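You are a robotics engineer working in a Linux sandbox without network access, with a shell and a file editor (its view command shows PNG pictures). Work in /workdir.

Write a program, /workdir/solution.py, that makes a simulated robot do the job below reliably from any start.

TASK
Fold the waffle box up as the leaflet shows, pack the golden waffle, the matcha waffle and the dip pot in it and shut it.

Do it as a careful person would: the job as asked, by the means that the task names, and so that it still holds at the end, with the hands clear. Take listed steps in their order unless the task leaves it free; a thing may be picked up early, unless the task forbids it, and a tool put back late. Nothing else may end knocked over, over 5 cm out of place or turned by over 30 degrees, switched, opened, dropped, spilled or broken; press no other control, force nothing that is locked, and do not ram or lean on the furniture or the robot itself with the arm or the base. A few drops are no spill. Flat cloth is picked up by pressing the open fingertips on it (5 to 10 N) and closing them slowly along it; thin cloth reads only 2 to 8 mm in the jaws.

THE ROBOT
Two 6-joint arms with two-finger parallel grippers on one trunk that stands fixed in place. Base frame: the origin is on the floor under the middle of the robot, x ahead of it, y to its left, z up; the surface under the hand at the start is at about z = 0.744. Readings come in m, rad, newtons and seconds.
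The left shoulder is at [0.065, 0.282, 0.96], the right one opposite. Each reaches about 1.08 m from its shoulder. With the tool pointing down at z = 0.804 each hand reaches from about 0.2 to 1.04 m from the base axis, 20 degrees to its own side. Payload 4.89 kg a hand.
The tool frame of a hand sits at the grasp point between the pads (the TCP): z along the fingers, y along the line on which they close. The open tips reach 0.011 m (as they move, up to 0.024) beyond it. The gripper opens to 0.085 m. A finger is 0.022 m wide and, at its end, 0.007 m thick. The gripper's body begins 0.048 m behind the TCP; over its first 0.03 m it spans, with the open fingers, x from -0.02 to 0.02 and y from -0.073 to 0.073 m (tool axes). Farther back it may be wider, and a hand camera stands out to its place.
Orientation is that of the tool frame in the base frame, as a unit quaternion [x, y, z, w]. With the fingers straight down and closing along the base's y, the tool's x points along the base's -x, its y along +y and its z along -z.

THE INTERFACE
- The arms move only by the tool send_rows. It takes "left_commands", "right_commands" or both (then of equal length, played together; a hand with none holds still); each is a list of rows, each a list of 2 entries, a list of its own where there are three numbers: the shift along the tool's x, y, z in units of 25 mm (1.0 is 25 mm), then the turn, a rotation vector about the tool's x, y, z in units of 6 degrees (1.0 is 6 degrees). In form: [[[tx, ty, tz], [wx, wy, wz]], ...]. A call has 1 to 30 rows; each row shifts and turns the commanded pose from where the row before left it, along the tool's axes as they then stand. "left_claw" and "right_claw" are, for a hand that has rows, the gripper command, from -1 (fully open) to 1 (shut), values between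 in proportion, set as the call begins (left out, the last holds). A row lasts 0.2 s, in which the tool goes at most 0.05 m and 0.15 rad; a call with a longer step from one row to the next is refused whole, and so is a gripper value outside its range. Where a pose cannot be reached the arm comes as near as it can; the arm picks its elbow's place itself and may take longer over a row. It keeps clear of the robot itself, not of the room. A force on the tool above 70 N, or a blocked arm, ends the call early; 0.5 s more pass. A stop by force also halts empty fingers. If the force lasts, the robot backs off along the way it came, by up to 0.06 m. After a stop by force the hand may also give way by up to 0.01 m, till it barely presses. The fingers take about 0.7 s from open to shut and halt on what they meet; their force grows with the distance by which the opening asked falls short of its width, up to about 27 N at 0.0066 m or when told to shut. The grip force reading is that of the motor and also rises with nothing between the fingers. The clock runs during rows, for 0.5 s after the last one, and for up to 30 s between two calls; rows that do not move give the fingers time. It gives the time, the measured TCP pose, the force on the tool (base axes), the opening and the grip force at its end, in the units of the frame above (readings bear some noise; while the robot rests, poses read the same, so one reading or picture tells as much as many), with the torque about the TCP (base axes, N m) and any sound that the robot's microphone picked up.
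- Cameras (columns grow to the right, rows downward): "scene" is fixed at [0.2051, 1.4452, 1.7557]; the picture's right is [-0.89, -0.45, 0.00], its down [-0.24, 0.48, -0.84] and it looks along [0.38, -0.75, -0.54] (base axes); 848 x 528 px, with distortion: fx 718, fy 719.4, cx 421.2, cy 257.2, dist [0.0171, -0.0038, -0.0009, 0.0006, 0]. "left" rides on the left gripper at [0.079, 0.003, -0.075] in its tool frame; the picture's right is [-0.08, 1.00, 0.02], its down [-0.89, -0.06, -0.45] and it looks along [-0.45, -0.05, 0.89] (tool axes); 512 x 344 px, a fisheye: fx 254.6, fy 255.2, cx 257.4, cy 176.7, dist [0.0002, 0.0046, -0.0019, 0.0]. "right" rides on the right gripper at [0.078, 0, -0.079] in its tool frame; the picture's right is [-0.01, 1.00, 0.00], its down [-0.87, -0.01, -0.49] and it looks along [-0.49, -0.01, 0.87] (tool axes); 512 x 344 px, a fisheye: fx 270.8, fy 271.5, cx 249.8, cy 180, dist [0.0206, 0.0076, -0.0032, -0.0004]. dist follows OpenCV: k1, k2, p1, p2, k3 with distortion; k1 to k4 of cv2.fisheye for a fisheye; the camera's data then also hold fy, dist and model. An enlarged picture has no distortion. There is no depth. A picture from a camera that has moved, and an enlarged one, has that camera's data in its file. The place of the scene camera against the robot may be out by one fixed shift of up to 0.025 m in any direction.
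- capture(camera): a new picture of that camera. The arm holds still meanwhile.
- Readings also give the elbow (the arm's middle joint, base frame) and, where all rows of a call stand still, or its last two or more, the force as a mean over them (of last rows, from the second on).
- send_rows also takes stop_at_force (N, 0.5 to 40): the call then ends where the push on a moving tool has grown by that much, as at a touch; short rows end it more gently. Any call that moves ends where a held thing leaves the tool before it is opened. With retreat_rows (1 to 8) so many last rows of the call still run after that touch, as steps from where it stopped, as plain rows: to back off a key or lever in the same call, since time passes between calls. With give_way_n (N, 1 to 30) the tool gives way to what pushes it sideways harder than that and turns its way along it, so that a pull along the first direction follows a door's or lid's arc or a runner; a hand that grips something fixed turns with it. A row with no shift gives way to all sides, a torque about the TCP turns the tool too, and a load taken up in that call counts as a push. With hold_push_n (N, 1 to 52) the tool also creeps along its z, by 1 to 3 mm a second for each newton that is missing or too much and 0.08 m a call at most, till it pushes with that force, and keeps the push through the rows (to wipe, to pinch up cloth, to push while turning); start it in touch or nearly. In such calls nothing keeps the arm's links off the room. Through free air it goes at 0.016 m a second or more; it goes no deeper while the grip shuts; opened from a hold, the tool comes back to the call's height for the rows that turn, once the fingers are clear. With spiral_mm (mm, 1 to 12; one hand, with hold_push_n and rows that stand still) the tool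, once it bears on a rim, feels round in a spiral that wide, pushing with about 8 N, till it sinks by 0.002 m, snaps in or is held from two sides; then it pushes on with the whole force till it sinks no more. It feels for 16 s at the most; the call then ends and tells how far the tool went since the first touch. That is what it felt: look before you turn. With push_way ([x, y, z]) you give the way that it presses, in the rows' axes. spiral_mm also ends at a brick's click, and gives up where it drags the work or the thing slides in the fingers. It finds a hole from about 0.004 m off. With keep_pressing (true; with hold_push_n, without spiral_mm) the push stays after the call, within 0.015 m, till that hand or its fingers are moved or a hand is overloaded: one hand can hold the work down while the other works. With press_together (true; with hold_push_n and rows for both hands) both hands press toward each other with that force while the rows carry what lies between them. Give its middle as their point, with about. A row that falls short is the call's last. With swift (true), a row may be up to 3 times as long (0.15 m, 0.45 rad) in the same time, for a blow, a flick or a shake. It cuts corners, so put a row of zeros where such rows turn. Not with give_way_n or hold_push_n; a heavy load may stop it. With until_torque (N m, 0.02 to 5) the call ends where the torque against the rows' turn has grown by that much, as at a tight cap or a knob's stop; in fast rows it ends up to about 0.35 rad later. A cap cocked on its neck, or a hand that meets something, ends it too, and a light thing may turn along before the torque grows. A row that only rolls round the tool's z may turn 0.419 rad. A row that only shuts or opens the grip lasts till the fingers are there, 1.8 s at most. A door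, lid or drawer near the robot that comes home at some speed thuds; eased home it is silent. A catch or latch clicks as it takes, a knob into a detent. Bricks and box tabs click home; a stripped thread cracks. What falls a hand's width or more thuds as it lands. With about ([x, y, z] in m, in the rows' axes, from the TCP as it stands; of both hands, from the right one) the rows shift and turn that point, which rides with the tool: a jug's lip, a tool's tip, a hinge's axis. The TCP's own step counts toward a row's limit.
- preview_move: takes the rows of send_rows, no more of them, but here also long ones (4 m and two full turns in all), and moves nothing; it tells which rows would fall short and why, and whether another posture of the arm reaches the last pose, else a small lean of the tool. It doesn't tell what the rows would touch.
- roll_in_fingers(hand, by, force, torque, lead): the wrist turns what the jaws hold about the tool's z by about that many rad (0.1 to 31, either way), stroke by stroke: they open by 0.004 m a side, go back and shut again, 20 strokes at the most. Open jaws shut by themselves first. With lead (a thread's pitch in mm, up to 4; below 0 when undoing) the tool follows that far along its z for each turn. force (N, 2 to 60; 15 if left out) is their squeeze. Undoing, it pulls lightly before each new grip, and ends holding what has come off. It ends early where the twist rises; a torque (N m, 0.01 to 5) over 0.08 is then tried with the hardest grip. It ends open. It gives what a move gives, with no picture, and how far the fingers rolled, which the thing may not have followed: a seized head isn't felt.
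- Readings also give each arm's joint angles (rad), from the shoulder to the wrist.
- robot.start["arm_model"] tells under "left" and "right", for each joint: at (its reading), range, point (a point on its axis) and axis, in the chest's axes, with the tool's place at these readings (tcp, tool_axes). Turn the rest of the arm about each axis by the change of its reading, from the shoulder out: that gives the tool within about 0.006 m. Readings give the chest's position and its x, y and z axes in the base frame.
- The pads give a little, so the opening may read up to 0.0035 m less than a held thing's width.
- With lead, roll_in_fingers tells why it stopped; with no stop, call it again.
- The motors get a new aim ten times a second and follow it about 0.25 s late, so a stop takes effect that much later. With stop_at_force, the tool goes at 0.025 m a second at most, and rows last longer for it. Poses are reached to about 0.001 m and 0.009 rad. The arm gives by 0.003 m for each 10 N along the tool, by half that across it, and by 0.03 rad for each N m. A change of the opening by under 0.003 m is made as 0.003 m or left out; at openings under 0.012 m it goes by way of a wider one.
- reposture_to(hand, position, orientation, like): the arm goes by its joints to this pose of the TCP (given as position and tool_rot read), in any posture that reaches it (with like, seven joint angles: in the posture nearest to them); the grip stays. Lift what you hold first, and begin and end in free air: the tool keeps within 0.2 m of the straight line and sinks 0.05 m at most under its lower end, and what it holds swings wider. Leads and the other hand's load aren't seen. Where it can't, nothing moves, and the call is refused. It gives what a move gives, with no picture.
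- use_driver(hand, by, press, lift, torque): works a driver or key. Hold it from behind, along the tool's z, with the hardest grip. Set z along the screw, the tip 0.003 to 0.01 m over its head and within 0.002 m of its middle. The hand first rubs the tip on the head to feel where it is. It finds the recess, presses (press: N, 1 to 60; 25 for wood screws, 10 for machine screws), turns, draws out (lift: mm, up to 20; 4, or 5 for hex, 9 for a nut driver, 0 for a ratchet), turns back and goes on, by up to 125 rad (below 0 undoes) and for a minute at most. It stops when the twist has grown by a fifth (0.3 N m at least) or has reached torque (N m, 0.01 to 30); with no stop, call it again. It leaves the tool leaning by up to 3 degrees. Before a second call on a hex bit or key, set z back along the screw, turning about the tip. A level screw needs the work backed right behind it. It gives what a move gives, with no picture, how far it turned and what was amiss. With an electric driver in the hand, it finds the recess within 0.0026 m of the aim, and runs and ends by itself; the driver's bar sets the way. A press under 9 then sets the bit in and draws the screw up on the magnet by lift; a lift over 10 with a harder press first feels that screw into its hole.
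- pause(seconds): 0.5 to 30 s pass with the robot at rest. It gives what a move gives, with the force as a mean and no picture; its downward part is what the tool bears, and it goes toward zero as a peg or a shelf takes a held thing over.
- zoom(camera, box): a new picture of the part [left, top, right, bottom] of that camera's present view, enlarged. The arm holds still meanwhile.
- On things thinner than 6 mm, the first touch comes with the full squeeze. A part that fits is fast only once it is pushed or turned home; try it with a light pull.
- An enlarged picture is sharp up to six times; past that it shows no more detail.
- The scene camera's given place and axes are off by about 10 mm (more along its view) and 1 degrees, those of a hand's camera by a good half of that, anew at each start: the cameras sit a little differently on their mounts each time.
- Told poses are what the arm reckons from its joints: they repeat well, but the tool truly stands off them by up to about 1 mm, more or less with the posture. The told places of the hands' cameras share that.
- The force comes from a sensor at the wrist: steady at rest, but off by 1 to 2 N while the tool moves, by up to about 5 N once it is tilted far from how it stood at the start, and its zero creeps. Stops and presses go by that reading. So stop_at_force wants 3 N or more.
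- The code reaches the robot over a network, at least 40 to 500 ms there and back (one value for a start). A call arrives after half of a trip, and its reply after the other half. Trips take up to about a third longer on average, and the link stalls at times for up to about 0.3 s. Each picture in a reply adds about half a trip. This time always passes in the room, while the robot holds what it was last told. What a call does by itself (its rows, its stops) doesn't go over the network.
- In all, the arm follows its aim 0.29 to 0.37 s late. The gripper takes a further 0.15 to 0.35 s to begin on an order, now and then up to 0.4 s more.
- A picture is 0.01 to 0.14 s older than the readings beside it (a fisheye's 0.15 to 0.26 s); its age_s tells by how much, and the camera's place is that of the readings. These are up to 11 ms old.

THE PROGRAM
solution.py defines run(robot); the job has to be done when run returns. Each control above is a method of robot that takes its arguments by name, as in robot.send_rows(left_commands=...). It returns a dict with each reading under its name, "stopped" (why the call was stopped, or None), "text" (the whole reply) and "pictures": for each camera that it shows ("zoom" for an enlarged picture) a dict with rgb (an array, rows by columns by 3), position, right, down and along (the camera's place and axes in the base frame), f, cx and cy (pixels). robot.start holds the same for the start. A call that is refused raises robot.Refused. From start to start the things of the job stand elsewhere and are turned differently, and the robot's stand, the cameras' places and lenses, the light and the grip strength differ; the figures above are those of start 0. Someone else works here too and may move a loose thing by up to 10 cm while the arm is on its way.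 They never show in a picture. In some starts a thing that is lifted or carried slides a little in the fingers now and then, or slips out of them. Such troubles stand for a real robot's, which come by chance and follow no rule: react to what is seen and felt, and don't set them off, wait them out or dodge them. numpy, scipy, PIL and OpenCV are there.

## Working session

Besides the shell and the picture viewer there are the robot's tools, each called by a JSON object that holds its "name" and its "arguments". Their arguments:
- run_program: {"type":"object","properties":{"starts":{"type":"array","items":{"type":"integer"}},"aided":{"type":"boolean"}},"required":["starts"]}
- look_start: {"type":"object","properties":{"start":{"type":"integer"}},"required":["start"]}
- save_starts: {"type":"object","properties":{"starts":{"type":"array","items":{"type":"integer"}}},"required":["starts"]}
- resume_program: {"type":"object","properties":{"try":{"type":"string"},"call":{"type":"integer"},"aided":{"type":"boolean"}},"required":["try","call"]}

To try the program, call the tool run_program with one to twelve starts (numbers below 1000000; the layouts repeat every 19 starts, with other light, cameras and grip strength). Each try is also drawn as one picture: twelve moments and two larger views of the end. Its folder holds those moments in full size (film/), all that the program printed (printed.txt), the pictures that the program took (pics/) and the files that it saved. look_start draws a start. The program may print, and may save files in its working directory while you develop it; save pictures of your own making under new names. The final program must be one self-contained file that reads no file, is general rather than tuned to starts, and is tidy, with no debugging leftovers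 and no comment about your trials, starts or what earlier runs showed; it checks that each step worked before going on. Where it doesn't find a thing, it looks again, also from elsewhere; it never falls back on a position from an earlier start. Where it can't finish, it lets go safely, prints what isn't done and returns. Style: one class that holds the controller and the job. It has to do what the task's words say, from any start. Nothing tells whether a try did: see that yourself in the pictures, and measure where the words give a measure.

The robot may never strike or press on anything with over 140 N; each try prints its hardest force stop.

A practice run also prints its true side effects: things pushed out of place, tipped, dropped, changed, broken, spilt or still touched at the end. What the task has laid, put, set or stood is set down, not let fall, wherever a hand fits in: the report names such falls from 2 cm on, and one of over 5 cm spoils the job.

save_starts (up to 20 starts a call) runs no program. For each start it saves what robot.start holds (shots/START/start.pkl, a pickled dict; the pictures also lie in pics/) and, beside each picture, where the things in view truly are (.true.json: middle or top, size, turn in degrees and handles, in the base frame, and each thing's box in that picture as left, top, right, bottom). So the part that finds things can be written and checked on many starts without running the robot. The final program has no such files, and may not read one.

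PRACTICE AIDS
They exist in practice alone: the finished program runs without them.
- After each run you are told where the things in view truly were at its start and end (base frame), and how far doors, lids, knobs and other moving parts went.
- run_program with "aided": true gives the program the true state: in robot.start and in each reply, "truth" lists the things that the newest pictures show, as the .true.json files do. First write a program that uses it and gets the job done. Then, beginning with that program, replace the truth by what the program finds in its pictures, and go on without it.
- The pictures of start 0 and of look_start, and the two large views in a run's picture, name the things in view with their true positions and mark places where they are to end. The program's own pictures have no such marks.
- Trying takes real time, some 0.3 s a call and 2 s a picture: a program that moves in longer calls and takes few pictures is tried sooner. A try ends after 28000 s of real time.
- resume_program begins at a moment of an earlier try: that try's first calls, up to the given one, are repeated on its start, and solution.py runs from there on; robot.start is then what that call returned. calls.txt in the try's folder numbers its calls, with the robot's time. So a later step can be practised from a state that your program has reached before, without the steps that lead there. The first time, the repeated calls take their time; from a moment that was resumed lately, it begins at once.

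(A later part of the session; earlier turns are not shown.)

```bash
cd /workdir && cat src/c_vision.py; cat src/dbg.py; cat build.sh last.sh; cat tmp/dryrobot.py
```

```text
    # ------------------------------------------------------------------ seeing

    def view(self, camera, picture=None):
        """A picture with its camera's data and the arms' shapes."""
        picture = picture or self.robot.capture(camera=camera)['pictures'][camera]
        axes = np.column_stack([picture['right'], picture['down'], picture['along']])
        told = rigid(1000 * np.array(picture['position']), Rotation.from_matrix(axes).as_matrix())
        if camera in HANDS:
            self.lens[camera], self.mount[camera] = picture, inv(self.pose(camera)) @ told
        view = SimpleNamespace(camera=camera, lens=picture, told=told, eye=told @ self.trim[camera],
                               rgb=np.float32(picture['rgb']), arms=[self.shape(hand) for hand in HANDS])
        self.keep(view)  #dbg
        return view

    @staticmethod
    def in_sight(view, points):
        """Which points lie in the picture and not behind an arm."""
        height, width = view.lens['rgb'].shape[:2]
        pixels = project(view.lens, view.eye, points)
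        rays = points - view.eye[:3, 3]
        depth = norm(rays, axis=-1)
        rays = rays / depth[..., None]
        seen = (pixels > 4).all(-1) & (pixels < (width - 5, height - 5)).all(-1)
        seen &= rays @ view.eye[:3, 2] > cos(57)
        for arm in view.arms:
            for centre, radius in zip(arm.centres[0] - view.eye[:3, 3], arm.radii + 4):
                if norm(centre) > radius + 25:
                    along = rays @ centre
                    seen &= (along < np.sqrt(centre @ centre - radius ** 2)) | (along > depth + radius)
        return seen

    @staticmethod
    def card_depth(view, poses, points):
        """Where the ray to each point first meets card, as a multiple of the point's distance."""
        depth = np.full(points.shape[:-1], np.inf)
        for name, pose in poses.items():
            origin, rays = apply(inv(pose), view.eye[:3, 3]), (points - view.eye[:3, 3]) @ pose[:3, :3]
            t = (1.5 - origin[2]) / (rays[..., 2] + 1e-9)
            cells = np.clip(origin[:2] + rays[..., :2] * t[..., None] + 350.5, 0, 699).astype(int)
            met = PANELS[name].mask[cells[..., 1], cells[..., 0]] & (t > 0)
            depth = np.where(met, np.minimum(depth, t), depth)
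        return depth

    def look(self, hand, points, distance, unlike=()):
        """Take a picture from where the hand sees these points best, and unlike earlier views."""
        middle = (points.min(0) + points.max(0)) / 2
        eyes, slants = [], []
        for slant, bearing, roll in product((0, 15, 30, 45), range(0, 360, 30), range(0, 360, 30)):
            if slant or not bearing:
                facing = turn(turn(Z, bearing) @ Y, slant) @ turn(Z, roll) @ DOWN
                eyes.append(rigid(middle - facing[:, 2] * distance / cos(slant), facing @ turn(X, -10)))
                slants.append(slant)
        poses = np.array(eyes) @ inv(self.mount[hand])
        shape, other = arm_shape(hand, poses, OPEN), self.shape(OTHER[hand])
        gaps = self.clearance(shape, self.room_blocks() + self.card_blocks(), other)
        rolls = stances(hand, poses)[:, 6] - stances(hand, self.aim[hand][None])[0, 6]
        scores = {}
        for k in np.flatnonzero((gaps > 20) & (poses[:, 2, 2] < -0.55)):
            own = SimpleNamespace(centres=shape.centres[k:k + 1, :12], radii=shape.radii[:12])
            seen = self.in_sight(SimpleNamespace(lens=self.lens[hand], eye=eyes[k], arms=[own, other]), points)
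            novelty = min([1] + [norm(eyes[k][:3, :3] - view.eye[:3, :3]) / 3
                                 + norm(eyes[k][:3, 3] - view.eye[:3, 3]) / 700 for view in unlike])
            scores[k] = seen.mean() + 0.8 * novelty - (slants[k] / 80) ** 2 - abs(rolls[k]) / 3000
        if not scores:
            raise RuntimeError(f'the {hand} hand has nowhere to look from')
        self.travel(hand, poses[max(scores, key=scores.get)], OPEN)
        return self.view(hand)

    def table_grid(self, cell=4):
        x, y = np.meshgrid(np.arange(250, 1450, cell), np.arange(-950, 1000, cell))
        return np.dstack([x, y, np.full(x.shape, self.place[2])])

    def slopes(self, view, grid, channel, blur, faint=8):
        """The gradient of one colour over the table's plane, with strong edges levelled."""
        image = cv2.GaussianBlur(sample(view.rgb, project(view.lens, view.eye, grid))[..., channel], (0, 0), blur)
        slope = np.dstack(np.gradient(image)[::-1])
        seen = cv2.resize(np.float32(self.in_sight(view, grid[::3, ::3])), image.shape[::-1])
        return np.float32(slope / (norm(slope, axis=2, keepdims=True) + faint) * seen[..., None])

    @staticmethod
    def match_outline(slope, points, normals, yaw, cell=4):
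        """How well a bright shape with this outline and yaw fits at each cell of the grid."""
        rotation = turn(Z, yaw)[:2, :2]
        cells = np.round(points[:, :2] @ rotation.T / cell).astype(int)
        reach = abs(cells).max()
        kernel = np.zeros((2 * reach + 1, 2 * reach + 1, 2), np.float32)
        np.add.at(kernel, (cells[:, 1] + reach, cells[:, 0] + reach), -normals[:, :2] @ rotation.T)
        return sum(cv2.filter2D(slope[..., k], -1, kernel[..., k], borderType=cv2.BORDER_CONSTANT)
                   for k in (0, 1)) / len(points)

    def spot_blank(self, views):
        """The flat blank's rough place in the view that shows it best, or None."""
        grid = self.table_grid()
        points, normals = (np.concatenate([getattr(p, key) for p in PANELS.values()]) for key in ('rim', 'normals'))
        above = SimpleNamespace(eye=rigid(1e4 * Z))
        outer = np.isinf(self.card_depth(above, panel_poses(np.eye(4), {}), points + 5 * normals))
        best = 0.35, None
        for view in views:
            slope = self.slopes(view, grid, 0, 1.5)
            for yaw in range(0, 360, 3):
                fit = self.match_outline(slope, points[outer], normals[outer], yaw)
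                if fit.max() > best[0]:
                    best = fit.max(), np.r_[grid.reshape(-1, 3)[fit.argmax()], yaw]
        self.note('spot_blank', best)  #dbg
        return best[1]

    def card_edges(self, view, reach):
        """Points of the card's outline, and where the picture shows an edge within reach (pixels)."""
        poses = panel_poses(self.box, self.angles)
        points, outward, along = [], [], []
        for name, panel in PANELS.items():
            face = 1.5 * np.sign(apply(inv(poses[name]), view.eye[:3, 3])[2])
            points.append(apply(poses[name], panel.rim + face * Z))
            outward.append(panel.normals @ poses[name][:3, :3].T)
            along.append(np.cross(panel.normals, Z) @ poses[name][:3, :3].T)
        points, outward, along = map(np.concatenate, (points, outward, along))
        pixels = project(view.lens, view.eye, points)
        normals = unit(project(view.lens, view.eye, points + along) - pixels)[:, ::-1] * (1, -1)
        spread = ((project(view.lens, view.eye, points + outward) - pixels) * normals).sum(1)
        normals *= np.sign(spread)[:, None]
        usable = (abs(spread) > 0.15) & self.in_sight(view, points)
        for beyond in (3, 7):
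            usable &= np.isinf(self.card_depth(view, poses, points + beyond * outward))
        points, pixels, normals = points[usable], pixels[usable], normals[usable]
        if not usable.any():
            return points, pixels, normals, 0
        offsets = np.arange(-reach - 2, reach + 3)
        profile = sample(view.rgb, pixels[:, None] + normals[:, None] * offsets[:, None])[..., 0]
        drop = profile[:, :-2] - profile[:, 2:]
        peak = 1 + (drop[:, 1:-1] * (1 - 0.4 * abs(offsets[2:-2]) / reach)).argmax(1)
        before, at, after = (drop[np.arange(len(peak)), peak + k] for k in (-1, 0, 1))
        found = (at > 22) & (at >= before) & (at >= after)
        shift = offsets[1 + peak] + 0.5 * (after - before) / np.maximum(2 * at - before - after, 1e-3)
        pixels = pixels + normals * shift[:, None]
        return apply(inv(self.box), points[found]), pixels[found], normals[found], usable.sum()

    def fit_box(self, views, reaches=(8, 4, 2), calibrate=False):
        """Fit the box's place to its outline, and if asked the table's height and the cameras' poses.

        Returns the share of the outline that lies where it should.
        """
        free = [0, 1, 2, 3] if calibrate else [0, 1, 3]
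        cameras = HANDS if calibrate else ()

        def misses(values):
            self.place[free] = values[:len(free)]
            trims = values[len(free):].reshape(-1, 6)
            for camera, trim in zip(cameras, trims):
                self.trim[camera] = rigid(trim[:3], Rotation.from_rotvec(trim[3:] / 500).as_matrix())
            parts = []
            for view, (points, pixels, normals, _) in zip(views, edges):
                view.eye = view.told @ self.trim[view.camera]
                parts.append(((project(view.lens, view.eye, apply(self.box, points)) - pixels) * normals).sum(1))
            return np.concatenate(parts + [trims.ravel() / 8])

        values = np.r_[self.place[free], np.zeros(6 * len(cameras))]
        for reach in reaches:
            edges = [self.card_edges(view, reach) for view in views]
            count = sum(len(edge[0]) for edge in edges)
            if count < 25:
                return 0
            values = least_squares(misses, values, loss='cauchy', f_scale=reach / 4, max_nfev=25).x
            left = misses(values)[:count]
        share = (abs(left) < 1.3).sum() / sum(edge[3] for edge in edges)
        self.note('fit_box share %.2f n %d rms %.2f' % (share, count, np.median(abs(left)) * 1.48), self.place, self.box_error())  #dbg
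        return share

    def card_points(self, names=PANELS):
        poses = panel_poses(self.box, self.angles)
        return np.concatenate([apply(poses[name], PANELS[name].corners) for name in names])

    def find_table(self, views):
        """The corner where the table's front edge meets the counter on the right."""
        grid = self.table_grid()
        above = SimpleNamespace(eye=rigid(self.place[:3] + 1e4 * Z))
        card = np.isfinite(self.card_depth(above, panel_poses(self.box, self.angles), grid))
        bare = cv2.dilate(np.uint8(card), np.ones((11, 11))) == 0
        slopes = np.array([self.slopes(view, grid, 0, 1.2, 2) * bare[..., None] for view in views])
        cells = grid[..., :2] - self.place[:2]

        def strongest(across, near, far, start, end, signed):
            along = across[::-1] * (-1, 1)
            offsets, lengths = cells @ across, cells @ along
            inside = (offsets > near) & (offsets < far) & (lengths > start) & (lengths < end)
            steps = slopes[:, inside] @ across
            votes = ((steps if signed else abs(steps)) - abs(slopes[:, inside] @ along)).sum(0)
            sums = np.convolve(np.bincount(np.int32(offsets[inside] - near), votes), np.hanning(21), 'same')
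            return sums.max(), near + sums.argmax()

        (_, front), yaw = max((strongest(vec(cos(yaw), sin(yaw)), -380, -30, -650, 550, False), yaw)
                              for yaw in np.arange(-45, 80, 0.5))
        _, end = strongest(vec(sin(yaw), -cos(yaw)), 300, 1100, front, front + 400, True)
        self.corner = np.r_[self.place[:3] + turn(Z, yaw) @ vec(front, -end, 0), yaw]

    def find_leaflet(self, views):
        """Fit the leaning white sheet to the views, beginning with its lower edge on the table."""
        grid = self.table_grid()
        slope = sum(self.slopes(view, grid, 2, 1.5) for view in views)
        across = np.outer(np.linspace(-0.48, 0.48, 40) * LEAFLET_WIDTH, Y)
        up = turn(Y, -LEAFLET_SLOPE) @ X
        rising = np.outer(np.linspace(0.03, 0.97, 20) * LEAFLET_LENGTH, up)
        border = np.concatenate([across, rising + Y * LEAFLET_WIDTH / 2, rising - Y * LEAFLET_WIDTH / 2])
        outward = np.repeat([-up, Y, -Y], (40, 20, 20), 0)

        def best_of(places):
            poses = np.array([level(place) for place in places])
            inner, outer = ((border + gap * outward) @ poses[:, :3, :3].transpose(0, 2, 1) + poses[:, None, :3, 3]
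                            for gap in (-5, 5))
            total = 0
            for view in views:
                white, beside = (sample(view.rgb, project(view.lens, view.eye, points))[..., 2]
                                 for points in (inner, outer))
                total += (np.clip(white - beside, -20, 110) * self.in_sight(view, inner)).sum(1)
            return places[np.argmax(total)]

        behind = apply(inv(level(self.corner)), grid)[..., 0] > 250
        behind &= norm(grid - apply(self.box, 60 * Y), axis=2) > 175
        places = []
        for yaw in self.corner[3] + np.arange(-60, 61, 3):
            fit = self.match_outline(slope, across, np.tile(-X, (40, 1)), yaw) * behind
            middle = grid.reshape(-1, 3)[fit.argmax()]
            places += [np.r_[middle + turn(Z, yaw) @ Y * shift, yaw] for shift in range(-160, 161, 8)]
        place = best_of(places)
        for size in (6, 3, 1.5):
            place = best_of([place + size * vec(x, y, 0, yaw / 4) for x, y, yaw in product(range(-2, 3), repeat=3)])
        self.leaflet = place

    def survey(self):
        """Find the blank, the table and the leaflet, and true up the hand cameras on the blank."""
        views = [self.view(hand) for hand in HANDS]
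        place = self.spot_blank(views)
        self.move({hand: [rigid(Z * max(0, REST_HEIGHT - aim[2, 3])) @ aim] for hand, aim in self.aim.items()})
        if place is None:
            place = self.spot_blank([self.view('scene')])
        for y in (300, 0, 600):
            if place is None:
                place = self.spot_blank([self.look('left', vec((780, y, TABLE_GUESS)), 430)])
        if place is None:
            raise RuntimeError('the blank is not in sight')
        self.place = place
        for hand in HANDS:
            self.park(OTHER[hand])
            own = []
            for _ in range(4):
                own.append(self.look(hand, self.card_points(), 420, own))
            views += own + [self.view(OTHER[hand])]
            self.fit_box(views, (12, 8, 5, 3, 2), calibrate=True)
            self.find_table(views)
            self.find_leaflet(views)
            self.note('room', self.corner, self.leaflet)  #dbg
        return views



import pickle, time, traceback
np.set_printoptions(suppress=True, linewidth=200, precision=1)
_f = open('log.txt', 'w')
def _note(s, *a): print('%.0f' % s.reply.get('time_s', 0), *a, file=_f, flush=True)
def _heard(s):
    ex = [l for l in s.reply['text'].split('\n') if l and not l.startswith(('left_', 'right_', 'chest', 'time_s', 'stops so')) and 'joints allow' not in l]
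    if ex: s.note('>>', [e[:150] for e in ex])
def _truth(s, name, r=None):
    for t in (r or s.reply).get('truth', []):
        if t['name'] == name: return t
def _box_error(s):
    t = s.truth('waffle box')
    if not t: return ''
    return 'true-est %s yaw %.1f t%g' % (apply(inv(s.box), np.array(t['centre']) * 1e3) - 1.5 * Z, wrap(t['yaw'] - s.place[3]), t['tilt'])
def _true_angles(s):
    return ' '.join(''.join(w[0] for w in t['name'].split()[2:]).upper() + '=%g' % t['now'] for t in sorted(s.reply.get('truth', []), key=lambda t: t['name']) if 'now' in t and abs(t['now'] - s.last.get(t['name'], 0)) > .7 and not s.last.update({t['name']: t['now']}))
def _log(s, tag, h, spot=TIP):
    s.note(tag, h[0], 'at', s.spot(h, spot), 'err', (s.pose(h) - s.aim[h])[:3, 3] @ s.box[:3, :3], 'F', s.force(h), 'w%.1f' % s.width(h), s.true_angles(), s.box_error())
def _keep(s, view):
    s.kept = getattr(s, 'kept', 0) + 1
    state = {k: v for k, v in s.__dict__.items() if k not in ('robot', 'reply', 'lens')}
    v = dict(view.__dict__); v.pop('rgb'); v['lens'] = dict(v['lens'])
    pickle.dump((v, state, s.reply.get('truth')), open('view%03d.pkl' % s.kept, 'wb'))
    s.note('view', s.kept, view.camera)
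for _k, _v in dict(note=_note, heard_log=_heard, truth=_truth, box_error=_box_error, true_angles=_true_angles, log=_log, keep=_keep, last={}).items():
    setattr(WaffleBoxJob, _k, _v)

def run(robot):
    s = WaffleBoxJob(robot)
    try: trial(s)
    except Exception: s.note(traceback.format_exc()[-900:])
#!/bin/bash
cd /workdir
if [ "$1" = final ]; then cat src/[a-z]_*.py | grep -v '#dbg$' > solution.py
else cat src/[a-z]_*.py src/dbg.py "$@" > solution.py; fi
python3 -m py_compile solution.py
#!/bin/bash
# usage: last.sh [grep-pattern] [run prefix]
cd /workdir; n=${2:-$(ls runs | sort -V | tail -1 | cut -d_ -f1)_}
for d in $(ls -d runs/${n}* | sort -V); do echo "== $d"; grep -v '^[0-9]* view ' $d/log.txt | grep -E "${1:-.}" | sed 's/  */ /g; s/\[ /[/g; s/ \]/]/g' | cut -c1-220; done
import os,sys,pickle,json,time,types
os.chdir('/workdir/tmp'); exec(open('/workdir/solution.py').read())
class Dry:
    def __init__(s,i):
        s.start=pickle.load(open(f'/workdir/shots/{i}/start.pkl','rb'))
        T={}
        for c in ['scene','left','right']:
            for t in json.load(open(f'/workdir/shots/{i}/pics/000_{c}.true.json'))['things']: T[t['name']]=t
        s.start['truth']=list(T.values()); s.r=dict(s.start); s.r['text']=''; s.r['stopped']=None; s.calls=0
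    def send_rows(s,**k):
        r=dict(s.r); s.calls+=1
        for h in HANDS:
            if h+'_commands' in k:
                p=np.array(r[h+'_position']); R=Rotation.from_quat(r[h+'_tool_rot'])
                for t,w in k[h+'_commands']:
                    assert norm(t)<=2 and norm(w)*6<=8.59
                    p=p+R.apply(t)*.025; R=R*Rotation.from_rotvec(np.radians(6)*np.array(w))
                r[h+'_position']=p; r[h+'_tool_rot']=R.as_quat(); n=len(k[h+'_commands'])
                if h+'_claw' in k: r[h+'_gripper_width']=(1-k[h+'_claw'])*.0425
        r['time_s']+=n*.2+.8; s.r=r; return r
    def pause(s,seconds): s.r['time_s']+=seconds; return s.r
    def capture(s,camera):
        p=dict(s.start['pictures'][camera])
        if camera!='scene':
            T=[rigid(r[camera+'_position'],Rotation.from_quat(r[camera+'_tool_rot']).as_matrix()) for r in (s.start,s.r)]; T=T[1]@inv(T[0])
            p['position']=apply(T,np.array(p['position']))
            for k in ('right','down','along'): p[k]=T[:3,:3]@p[k]
        return {'pictures':{camera:p}}
def topmap(s,views,extra=()):
    g=s.table_grid(); acc=np.zeros(g.shape); n=np.zeros(g.shape[:2])+1e-6
    for v in views:
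        m=s.in_sight(v,g); acc+=sample(v.rgb,project(v.lens,v.eye,g))*m[...,None]; n+=m
    im=np.uint8(np.clip(acc/n[...,None]*1.2,0,255))[:,:,::-1].copy()
    def poly(P,c,cl=False): cv2.polylines(im,[np.int32((P[:,:2]-g[0,0,:2])/4*16)],cl,c,1,cv2.LINE_AA,4)
    if s.corner is not None: poly(apply(level(s.corner),vec((600,0,0),(0,0,0),(0,1200,0))),(0,0,255))
    if s.leaflet is not None: poly(apply(level(s.leaflet),vec((60,210,0),(0,210,0),(0,-210,0),(60,-210,0))),(255,0,0))
    for f in s.foods.values(): poly(apply(level(f.place),vec((1,1,0),(1,-1,0),(-1,-1,0),(-1,1,0))*f.size/2),(255,255,0),True)
    for pl in extra:
        for p in PANELS.values(): poly(apply(level(pl),p.corners),(0,255,0),True)
    return im.transpose(1,0,2)[::-1,::-1][40:280,30:460].copy()
def mosaic(ims,c,name='m0.png'):
    ims=list(ims)
    while len(ims)%c: ims.append(ims[0]*0)
    cv2.imwrite(name,np.vstack([np.hstack(ims[k:k+c]) for k in range(0,len(ims),c)]))
def load(run,k):
    v,state,truth=pickle.load(open(f'/workdir/runs/{run}/view%03d.pkl'%k,'rb'))
    v=SimpleNamespace(**v); v.rgb=np.float32(v.lens['rgb']); return v,state,truth
def restore(run,k):
    v,state,truth=load(run,k); s=WaffleBoxJob(Dry(0)); s.__dict__.update(state); s.reply=dict(truth=truth or [],time_s=0); s.note=print; s.keep=lambda v:0; return s,v
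```

```bash
cd /workdir && cat dev/base.py dev/e1.py dev/e2.py dev/e3.py
```

```text
import numpy as np, cv2, time
from scipy.spatial.transform import Rotation as Rot
np.set_printoptions(suppress=True, linewidth=200, precision=1)
HANDS=('left','right')
def turn(axis,deg):
    a=np.eye(3)['xyz'.index(axis)] if isinstance(axis,str) else np.asarray(axis,float)/np.linalg.norm(axis)
    return Rot.from_rotvec(a*np.radians(deg)).as_matrix()
DOWN=np.diag([-1.,1,-1])
def tiplen(w): return np.sqrt(57.5**2-(w/2-5.7)**2)-33
def V(*a): return np.array(a,float)
def project(p,X):
    d=np.asarray(X,float)-p['position']*1e3; x=d@p['right']; y=d@p['down']; z=d@p['along']
    m=p.get('model'); k=p.get('dist')
    if m=='fisheye':
        r=np.hypot(x,y)+1e-12; t=np.arctan2(r,z); t2=t*t
        s=t*(1+t2*(k[0]+t2*(k[1]+t2*(k[2]+t2*k[3]))))/r
        u,v=x*s,y*s
    else:
        u,v=x/z,y/z
    return np.stack([p['f']*u+p['cx'],p.get('fy',p['f'])*v+p['cy']],-1)
def arm(h,p,R,w=40):
    """reach margin, q6, spheres"""
    m=-1. if h=='left' else 1.; M=V(1,m,1)
    p=p*M; x,y,z=(R*M[:,None]).T
    B=V(60,-420,960); P6=p-242*z; v=P6-B; rho=np.hypot(v[0],v[1])
    q1=np.arctan2(v[1],v[0])-np.arcsin(134/rho); d=V(np.cos(q1),np.sin(q1),0); n=V(-d[1],d[0],0)
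    a=np.cross(z,n); a/=np.linalg.norm(a)
    W2=P6-100*a; W1=W2-127*n; r=(W1-B)@d; hgt=W1[2]-960; D=np.hypot(r,hgt)
    el=np.arctan2(hgt,r)+np.arccos(np.clip((425**2+D*D-392**2)/(2*425*D),-1,1))
    E=B+425*(np.cos(el)*d+V(0,0,np.sin(el)))+7*n
    q6=np.degrees(np.arctan2(np.cross(-a,x)@z,-a@x))
    S=[]
    def cap(A,C,rad,k): S.extend(np.r_[A+(C-A)*t,rad] for t in np.linspace(0,1,k))
    cap(E,W1,42,14); cap(W1-20*n,W2,42,7); cap(W2-10*a,P6+10*a,42,6); cap(P6-20*z,p-130*z,41,7); cap(B+138*n,E+131*n,58,9)
    T=lambda a,b,c:p+a*x+b*y+c*z
    cap(T(0,-17,-80),T(0,17,-80),29,2); cap(T(-40,0,-112),T(-40,0,-95),21,2); cap(T(82,0,-99),T(82,0,-99),20,1); cap(T(55,0,-112),T(55,0,-112),12,1); cap(T(0,0,-112),T(0,0,-112),39,1)
    t=tiplen(w)
    for g in (-1,1):
        cap(T(0,g*(w/2+4),t-8),T(0,g*(w/2+6),t-36),12,3); cap(T(0,g*(w/2+20),t-51),T(0,g*(53+w*.08),t-90),17,3)
    S=np.array(S); S[:,1]*=m
    return 816.8-D,q6,S
def gap(A,B): return (np.linalg.norm(A[:,None,:3]-B[None,:,:3],axis=2)-A[:,None,3]-B[None,:,3]).min()
class Base:
    def __init__(s,robot):
        s.robot=robot; s.r=robot.start; s.cmd={h:s.meas(h) for h in HANDS}
        s.o=np.zeros(3); s.A=np.eye(3); s.scene=None
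    def meas(s,h):
        return np.array(s.r[h+'_position'])*1e3, Rot.from_quat(s.r[h+'_tool_rot']).as_matrix()
    def frame(s,x,y,z,yaw):
        s.o=V(x,y,z); s.A=turn('z',yaw)
    def truthframe(s):
        b=[t for t in s.r['truth'] if t['name']=='waffle box'][0]
        s.frame(b['centre'][0]*1e3,b['centre'][1]*1e3,(b['centre'][2]*1e3-1.5+b['foot_top_z'][0]*1e3)/2,b['yaw'])
    def W(s,p,R,off=(0,0,24.2)):
        Rw=s.A@R
        return s.o+s.A@np.asarray(p,float)-Rw@np.asarray(off,float), Rw
    def loc(s,h,off=(0,0,24.2),pose=None):
        p,R=pose or s.meas(h); return (p+R@np.asarray(off,float)-s.o)@s.A
    def go(s,paths,step=40,rstep=8,grip={},resync=(),wait=0,**kw):
        """paths: hand -> list of world poses"""
        for h in resync: s.cmd[h]=s.meas(h)
        n=max(len(v) for v in paths.values()); seq={h:[s.cmd[h]] for h in paths}
        for i in range(n):
            tg={h:v[min(i,len(v)-1)] for h,v in paths.items()}
            d={h:(tg[h][0]-seq[h][-1][0],Rot.from_matrix(seq[h][-1][1].T@tg[h][1]).as_rotvec()) for h in paths}
            m=int(np.ceil(max(max(np.linalg.norm(a)/step,np.degrees(np.linalg.norm(b))/rstep,1e-6) for a,b in d.values())))
            for h in paths:
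                p,R=seq[h][-1]
                seq[h]+=[(p+d[h][0]*k/m,R@Rot.from_rotvec(d[h][1]*k/m).as_matrix()) for k in range(1,m+1)]
        for h in paths: seq[h]+=[seq[h][-1]]*wait
        N=len(next(iter(seq.values())))-1
        ms=[]
        for k in range(N+1):
            A={h:arm(h,*(seq[h][k] if h in seq else s.meas(h)),grip.get(h,s.r[h+'_gripper_width']*1e3)) for h in HANDS}
            ms.append((min(A[h][0] for h in seq),gap(A['left'][2],A['right'][2]),175-max(abs(A[h][1]) for h in seq)))
        ms=np.min(ms,0)
        if ms.min()<10: print('   !! reach,gap,q6 margins',ms)
        for a in range(0,N,30):
            args=dict(kw)
            for h,q in seq.items():
                q=q[a:a+31]
                args[h+'_commands']=[[((p1-p0)@R0/25).tolist(),(np.degrees(Rot.from_matrix(R0.T@R1).as_rotvec())/6).tolist()] for (p0,R0),(p1,R1) in zip(q,q[1:])]
                if h in grip and a==0: args[h+'_claw']=float(np.clip(1-grip[h]/42.5,-1,1))
                s.cmd[h]=q[-1]
            s.r=s.robot.send_rows(**args)
            ex=[l for l in s.r['text'].split('\n') if not l.startswith(('left_','right_','chest','time_s','stops so')) and 'joints allow' not in l]
            if ex: print('   >>',[e[:150] for e in ex])
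            if 'short by' in s.r['text'] or 'limit' in str(s.r['stopped']): raise RuntimeError('short')
            if s.r['stopped'] or 'hold_push_n' in kw:
                for h in paths: s.cmd[h]=s.meas(h)
                if s.r['stopped']: break
        return s.r['stopped']
    def angles(s,r=None):
        r=r or s.r; o=[]
        for t in r.get('truth',[]):
            if 'now' in t and abs(t['now'])>0.5: o.append(''.join(w[0] for w in t['name'].split()[2:]).upper()+'=%g'%t['now'])
            if t['name']=='waffle box': o.append('box%s y%g t%g'%((np.array(t['centre'])*1e3-s.o)@s.A,t['yaw'],t['tilt']))
        return ' '.join(o)
    def log(s,tag,h,off=(0,0,24.2)):
        e=np.degrees(Rot.from_matrix(s.meas(h)[1]@s.cmd[h][1].T).as_rotvec())@s.A
        print(f"{s.r['time_s']:.0f} {tag} {h[0]} at",s.loc(h,off),'err',s.loc(h,off)-s.loc(h,off,s.cmd[h]),'F',np.array(s.r[h+'_ft_force'])@s.A,'w%.1f'%(s.r[h+'_gripper_width']*1e3),s.angles())
    def shot(s,c=(0,0,30),size=170):
        if s.scene is None:
            s.scene=s.robot.start.get('pictures',{}).get('scene') or s.robot.capture(camera='scene')['pictures']['scene']
        X=s.o+s.A@V(*c); u,v=project(s.scene,X); k=s.scene['f']*size/np.linalg.norm(X-s.scene['position']*1e3)
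        r=s.robot.zoom(camera='scene',box=[int(max(0,u-k*1.3)),int(max(0,v-k*.81)),int(min(848,u+k*1.3)),int(min(528,v+k*.81))])
        print('   shot',s.angles(r)); return r
_f=open('log.txt','w')
_print=print
def print(*a): _print(*a,file=_f,flush=True)
class Job(Base):
    def force(s,h): return np.array(s.r[h+'_ft_force'])@s.A
    def nudge(s,h,d,**kw):
        p,R=s.cmd[h]; return s.go({h:[(p+s.A@V(*d),R)]},**kw)
    def press(s,h,p,R,N=40,bias=(0,0)):
        s.go({h:[s.W(V(p[0],p[1],20),R)]})
        q=s.meas(h)[0]-V(60,420 if h=='left' else -420,0); q[2]=0; q=q@s.A/np.linalg.norm(q)
        z=3+11*abs(R[2,0])+7*abs(R[2,1])
        s.go({h:[s.W(V(*p,z),R),s.W(V(*p,z-N/2.2)-q*N/2.2*.18,R)]},step=4,wait=1)
        for i in range(0 if 'dry' in s.r else 2):
            f=s.force(h)-V(*bias,N)
            s.nudge(h,f*V(.3,.3,.45),wait=1)
        s.log('press',h)
    def fold(s,h,hinge,u,L,top,R0,hold=0,pre=4.5,tilt=6,w=45,r1=42):
        u=V(*u,0); H=V(*hinge,1.5)
        R=turn(np.cross(V(0,0,1),u),tilt)@R0
        off=(0,np.sign(u@R[:,1])*w/2,tiplen(w))
        H=H+s.engage(h,V(*hinge,0)+u*L,u,R,w,4)
        def arc(a,r):
            t=np.radians(a); return s.W(H+u*(r*np.cos(t)+1.5*np.sin(t))+V(0,0,r*np.sin(t)-(1 if a<90 else 1.5)*np.cos(t)),R,off)
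        s.go({h:[arc(a,L-pre) for a in np.linspace(0,20,5)]},wait=2); s.log('a20',h,off)
        s.go({h:[arc(a,np.interp(a,[80,105],[L-pre,r1])) for a in np.linspace(30,top,13)]},wait=2)
        s.log('top',h,off); s.off=off; s.H=H
        if hold: s.r=s.robot.pause(seconds=hold); s.log('held',h,off)
        return arc
    def release(s,h,up=90):
        p,R=s.meas(h); R=s.cmd[h][1]
        s.go({h:[(p+V(0,0,3),R)]},step=8)
        s.nudge(h,(0,0,up),wait=1)
        if np.linalg.norm(s.meas(h)[0]-s.cmd[h][0])>2.5: s.cmd[h]=s.meas(h)
    def corner(s,R,n): return V(-11*np.sign(n@R[:,0]),-7*np.sign(n@R[:,1]),24.2)
    def on(s,p,n,R): return s.W(p+n*(11*abs(n@R[:,0])+7*abs(n@R[:,1])),R)
    def depth(s,h,n):
        R=s.A.T@s.meas(h)[1]; return s.loc(h)-R[:,0]*11*np.clip(n@R[:,0]*20,-1,1)-R[:,1]*7*np.clip(n@R[:,1]*20,-1,1)
    def crease(s,h,H,u,R,a0,top,hold=12,r=42):
        Z=V(0,0,1)
        def at(a):
            t=np.radians(a); n=u*np.sin(t)-Z*np.cos(t); return s.on(H+r*(u*np.cos(t)+Z*np.sin(t))+1.5*n,n,R)
        def ang():
            t=np.radians(top); q=s.depth(h,u*np.sin(t)-Z*np.cos(t))-H; return np.degrees(np.arctan2(q[2],q@u)+1.5/r)
        s.go({h:[at(a) for a in np.linspace(a0,top,9)]},wait=2); aim=top
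        for i in range(7):
            a=ang(); s.log('est %.1f'%a,h)
            if a>top-1.5: break
            aim+=min(top-a,5); s.go({h:[at(aim)]},wait=1)
        for t in (2,3,hold-5):
            s.r=s.robot.pause(seconds=t); a=ang(); s.log('held %.1f'%a,h)
            if a>top+.7: aim-=(a-top); s.go({h:[at(aim)]})
        s.go({h:[at(a) for a in np.linspace(top,70,7)]},wait=1); s.log('rel',h)
    def ear(s,h,sx,sy,R0,top=148,hold=6,r=45):
        def at(a,gap=0,z=None):
            t=np.radians(a); e=V(-sx*np.sin(t),sy*np.cos(t),0); n=V(sx*np.cos(t),sy*np.sin(t),0)
            R=turn(np.cross(V(0,0,1),n),15)@R0
            return s.on(V(sx*91.5,sy*73.3,z or np.interp(a,[0,90],[15,25]))+e*r+n*(1.5+gap),n,R)
        s.go({h:[at(-30,15,85),at(-30,15)]},grip={h:0})
        s.go({h:[at(a) for a in range(-30,46,15)]},wait=1); s.log('ear45',h)
        s.go({h:[at(a) for a in range(60,91,15)]},wait=1); s.log('ear90',h)
        s.go({h:[at(a) for a in np.linspace(100,top,5)]},wait=1); s.log('eartop',h)
        s.robot.pause(seconds=hold)
        s.go({h:[at(a) for a in [130,110,90,70]]+[at(70,0,85)]}); s.log('earrel',h)
    def engage(s,h,E,u,R,w,push=3.5):
        """pad against the edge point E (z=0) whose outward direction is u; returns felt - nominal"""
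        off=(0,np.sign(u@R[:,1])*w/2,tiplen(w)); Z=V(0,0,1)
        s.go({h:[s.W(E+u*6+Z*70,R,off),s.W(E+u*6+Z*8,R,off)]},grip={h:w})
        s.go({h:[s.W(E+u*6-Z*2.5,R,off)]},step=4,wait=2); s.log('table',h,off)
        z=s.loc(h,off)[2]
        if s.force(h)[2]<2: z=.8; s.go({h:[s.W(E+u*6+Z*1,R,off)]})
        s.go({h:[s.W(E+u*4+Z*(z-1),R,off),s.W(E-u*push+Z*(z-1),R,off)]},step=3,wait=2); s.log('edge',h,off)
        return u*((s.loc(h,off)-E)@u)+Z*(min(z,-.6)-.7)
L,R='left','right'
RF=turn('z',-90)@DOWN; RFR=turn('z',90)@DOWN
def part1(s):
    RH=turn('x',40)@RFR
    s.go({R:[s.W((0,-30,90),RH)],L:[s.W((-160,50,90),RF)]},grip={L:40,R:0})
    s.press(R,(0,-30),RH)
    for sx in (-1,1):
        arc=s.fold(L,(sx*91.5,40),(sx,0),52,120,RF)
        s.go({L:[arc(a,44) for a in [105,90,75,60,45]]+[s.W((sx*140,40,70),RF)]})
        s.go({L:[s.cmd[L]]*3+[s.W((sx*140,40,30),RF)]},grip={L:0})
        s.crease(L,s.H,V(sx,0,0),RF,60,150)
        s.go({L:[s.W((sx*110,40,90),RF),s.W((-100,110,90),RF) if sx>0 else s.W((100,50,90),RF)]})
    for sx in (-1,1): s.ear(L,sx,1,RF)
    s.release(R)
    RH=turn('z',-80)@turn('x',40)@RFR
    s.go({R:[s.W((0,-20,90),RH)]})
    s.press(R,(-10,-20),RH)
    s.ear(L,1,-1,turn('z',-130)@DOWN)
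    s.go({L:[s.W((100,110,110),RF)]})
    s.release(R)
    LH=turn('x',-30)@RF
    s.go({R:[s.W((-100,-120,100),RFR)],L:[s.W((0,40,100),LH)]})
    s.press(L,(0,40),LH)
    s.ear(R,-1,-1,RFR)
    s.go({R:[s.W((0,-160,100),DOWN)]},grip={R:40})
    s.shot()
L,R='left','right'
RF=turn('z',-90)@DOWN; RFR=turn('z',90)@DOWN
d=lambda x:V(0,-np.cos(np.radians(x)),np.sin(np.radians(x)))
def chain(a,th,r,b=None):
    b=th/2 if b is None else b
    return V(0,-76.5,1.5)+53.1*d(a)+6.7*d(a+b)+r*d(a+th)+1.5*d(a+th-90)
def front(s,h):
    def A(p,tilt,w=45): return s.W(p,turn('x',tilt)@DOWN,(0,-w/2,tiplen(w)))
    def C(a,th,tilt,r=40): return s.W(chain(a,th,r,th*.45),turn('x',tilt)@RFR,(-11*np.clip((180-tilt-a-th)/12,-1,1),0,24.2))
    off=(0,-22.5,tiplen(45))
    e=s.engage(h,V(0,-187.7,0),V(0,-1,0),turn('x',6)@DOWN,45); print(e)
    s.go({h:[A(V(0,y,z)+e,t) for y,z,t in [(-184,6,14),(-183,12,24),(-181,19,36),(-178,25,48),(-172,29,55),(-160,32,55)]]+[A(chain(a,t,33),55) for a,t in [(25,28),(45,28),(60,30),(72,30)]]},wait=1); s.log('c2',h,off)
    if 'FW' not in s.angles() and 'dry' not in s.r: return
    s.go({h:[A((0,-130,55),55),A((0,-165,45),55),A((0,-205,45),55)]})
    def C(a,th,tilt,r=40): return s.W(chain(a,th,r,th*.45),turn('x',tilt)@RFR,(-11,0,24.2))
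    def D(a,th,tilt,r): return s.W(chain(a,th,r,th*.45),turn('x',tilt)@RFR,(11,0,24.2))
    s.go({h:[s.W((0,-200,50),turn('x',50)@RFR),C(20,15,50)]},grip={h:0},wait=1); s.log('rel',h)
    s.go({h:[C(33,18,50,45),C(50,24,42,45),C(62,32,34,45),C(70,42,26,45)]},wait=1); s.log('b1',h)
    s.go({h:[C(76,57,18,45),C(81,75,10,45)]},wait=1); s.log('b2',h)
    s.go({h:[C(84,92,4,45)]},wait=1); s.log('b3',h)
    s.shot((0,-70,40),110)
    for a,t,r in ((85,105,24),(86,120,25),(86,135,26),(87,150,27),(88,165,28),(88,175,30)):
        s.go({h:[D(a,t,4,r)]},step=5,wait=1); s.log('c%d'%t,h)
        if s.force(h)[2]>35: break
    s.shot((0,-70,40),110)
    s.robot.pause(seconds=8)
    s.go({h:[D(86,130,4,25),C(84,92,4),C(70,75,15),C(50,65,30),C(40,50,40),s.W((0,-170,80),turn('x',45)@RFR)]},wait=1); s.log('back',h)
    s.shot((0,-70,40),110)
def straddle(s,h):
    def A(p,tilt,w): return s.W(p,turn('x',tilt)@DOWN,(0,-w/2,tiplen(w)))
    s.go({h:[A((0,-170,60),50,45),A((0,-150,35),50,45)]},grip={h:45})
    off=(0,-22.5,tiplen(45))
    s.go({h:[A((0,-105,35),50,45),A((0,-92,40),50,45),A((0,-79,42),50,45)]},step=10,wait=1); s.log('s1',h,off)
    s.go({h:[A((0,-79,42),30,45)]},wait=1); s.log('s2',h,off)
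    s.go({h:[A((0,-79,42),15,45)]},wait=1); s.log('s3',h,off)
    s.shot((0,-70,40),110)
    for z,t,w in ((38,10,37),(32,5,28),(25,0,19),(20,0,12)):
        s.go({h:[A((0,-78.5,z),t,w)]},grip={h:w},wait=4); s.log('p%d'%w,h,(0,-w/2,tiplen(w)))
        if s.force(h)[2]>30: return
    s.shot((0,-70,40),110)
    s.go({h:[A((0,-78,20),0,9.7)]},grip={h:0},wait=4); s.log('pinch',h)
    s.go({h:[A((0,-78,20),0,9.7)]},grip={h:s.r[h+'_gripper_width']*1e3+20},wait=4); s.log('open',h)
    s.nudge(h,(0,0,90)); s.log('up',h)
    s.shot((0,-70,40),110)
L,R='left','right'
RF=turn('z',-90)@DOWN; RFR=turn('z',90)@DOWN
def run(robot):
    s=Job(robot); s.truthframe()
    RH=turn('x',40)@RFR
    s.go({R:[s.W((0,-30,90),RH)],L:[s.W((-160,50,90),RF)]},grip={L:40,R:0})
    s.press(R,(0,-30),RH)
    for sx in (-1,1):
        arc=s.fold(L,(sx*91.5,40),(sx,0),52,105,RF)
        def stroke(top,dwell=0):
            up=[120,135,148,160,168,top]
            s.go({L:[arc(a,42) for a in [105]+up+[top]*dwell+[160,140,120,100,80,65]]},wait=2); s.log('stroke %g %d'%(top,dwell),L,s.off)
        stroke(176 if sx<0 else 182)
        s.r=robot.pause(seconds=10); s.log('later',L,s.off)
        for dw in (0,0,3): stroke(176 if sx<0 else 182,dw)
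        for a in (75,62,50,38):
            p,Rr=arc(90,42); u=s.A@V(sx,0,0); t=np.radians(a)
            q=p+u*(45+3+42*np.cos(t))+V(0,0,42*np.sin(t)-42)
            s.go({L:[(p+u*40,Rr),(q,Rr)]},step=10,wait=1); s.log('out%d'%a,L,s.off)
            if sx>0: robot.pause(seconds=10)
            s.go({L:[(p+u*40,Rr),(p+u*25,Rr)]},step=10,wait=1); s.log('  rest',L,s.off)
        s.nudge(L,(0,0,50))
```

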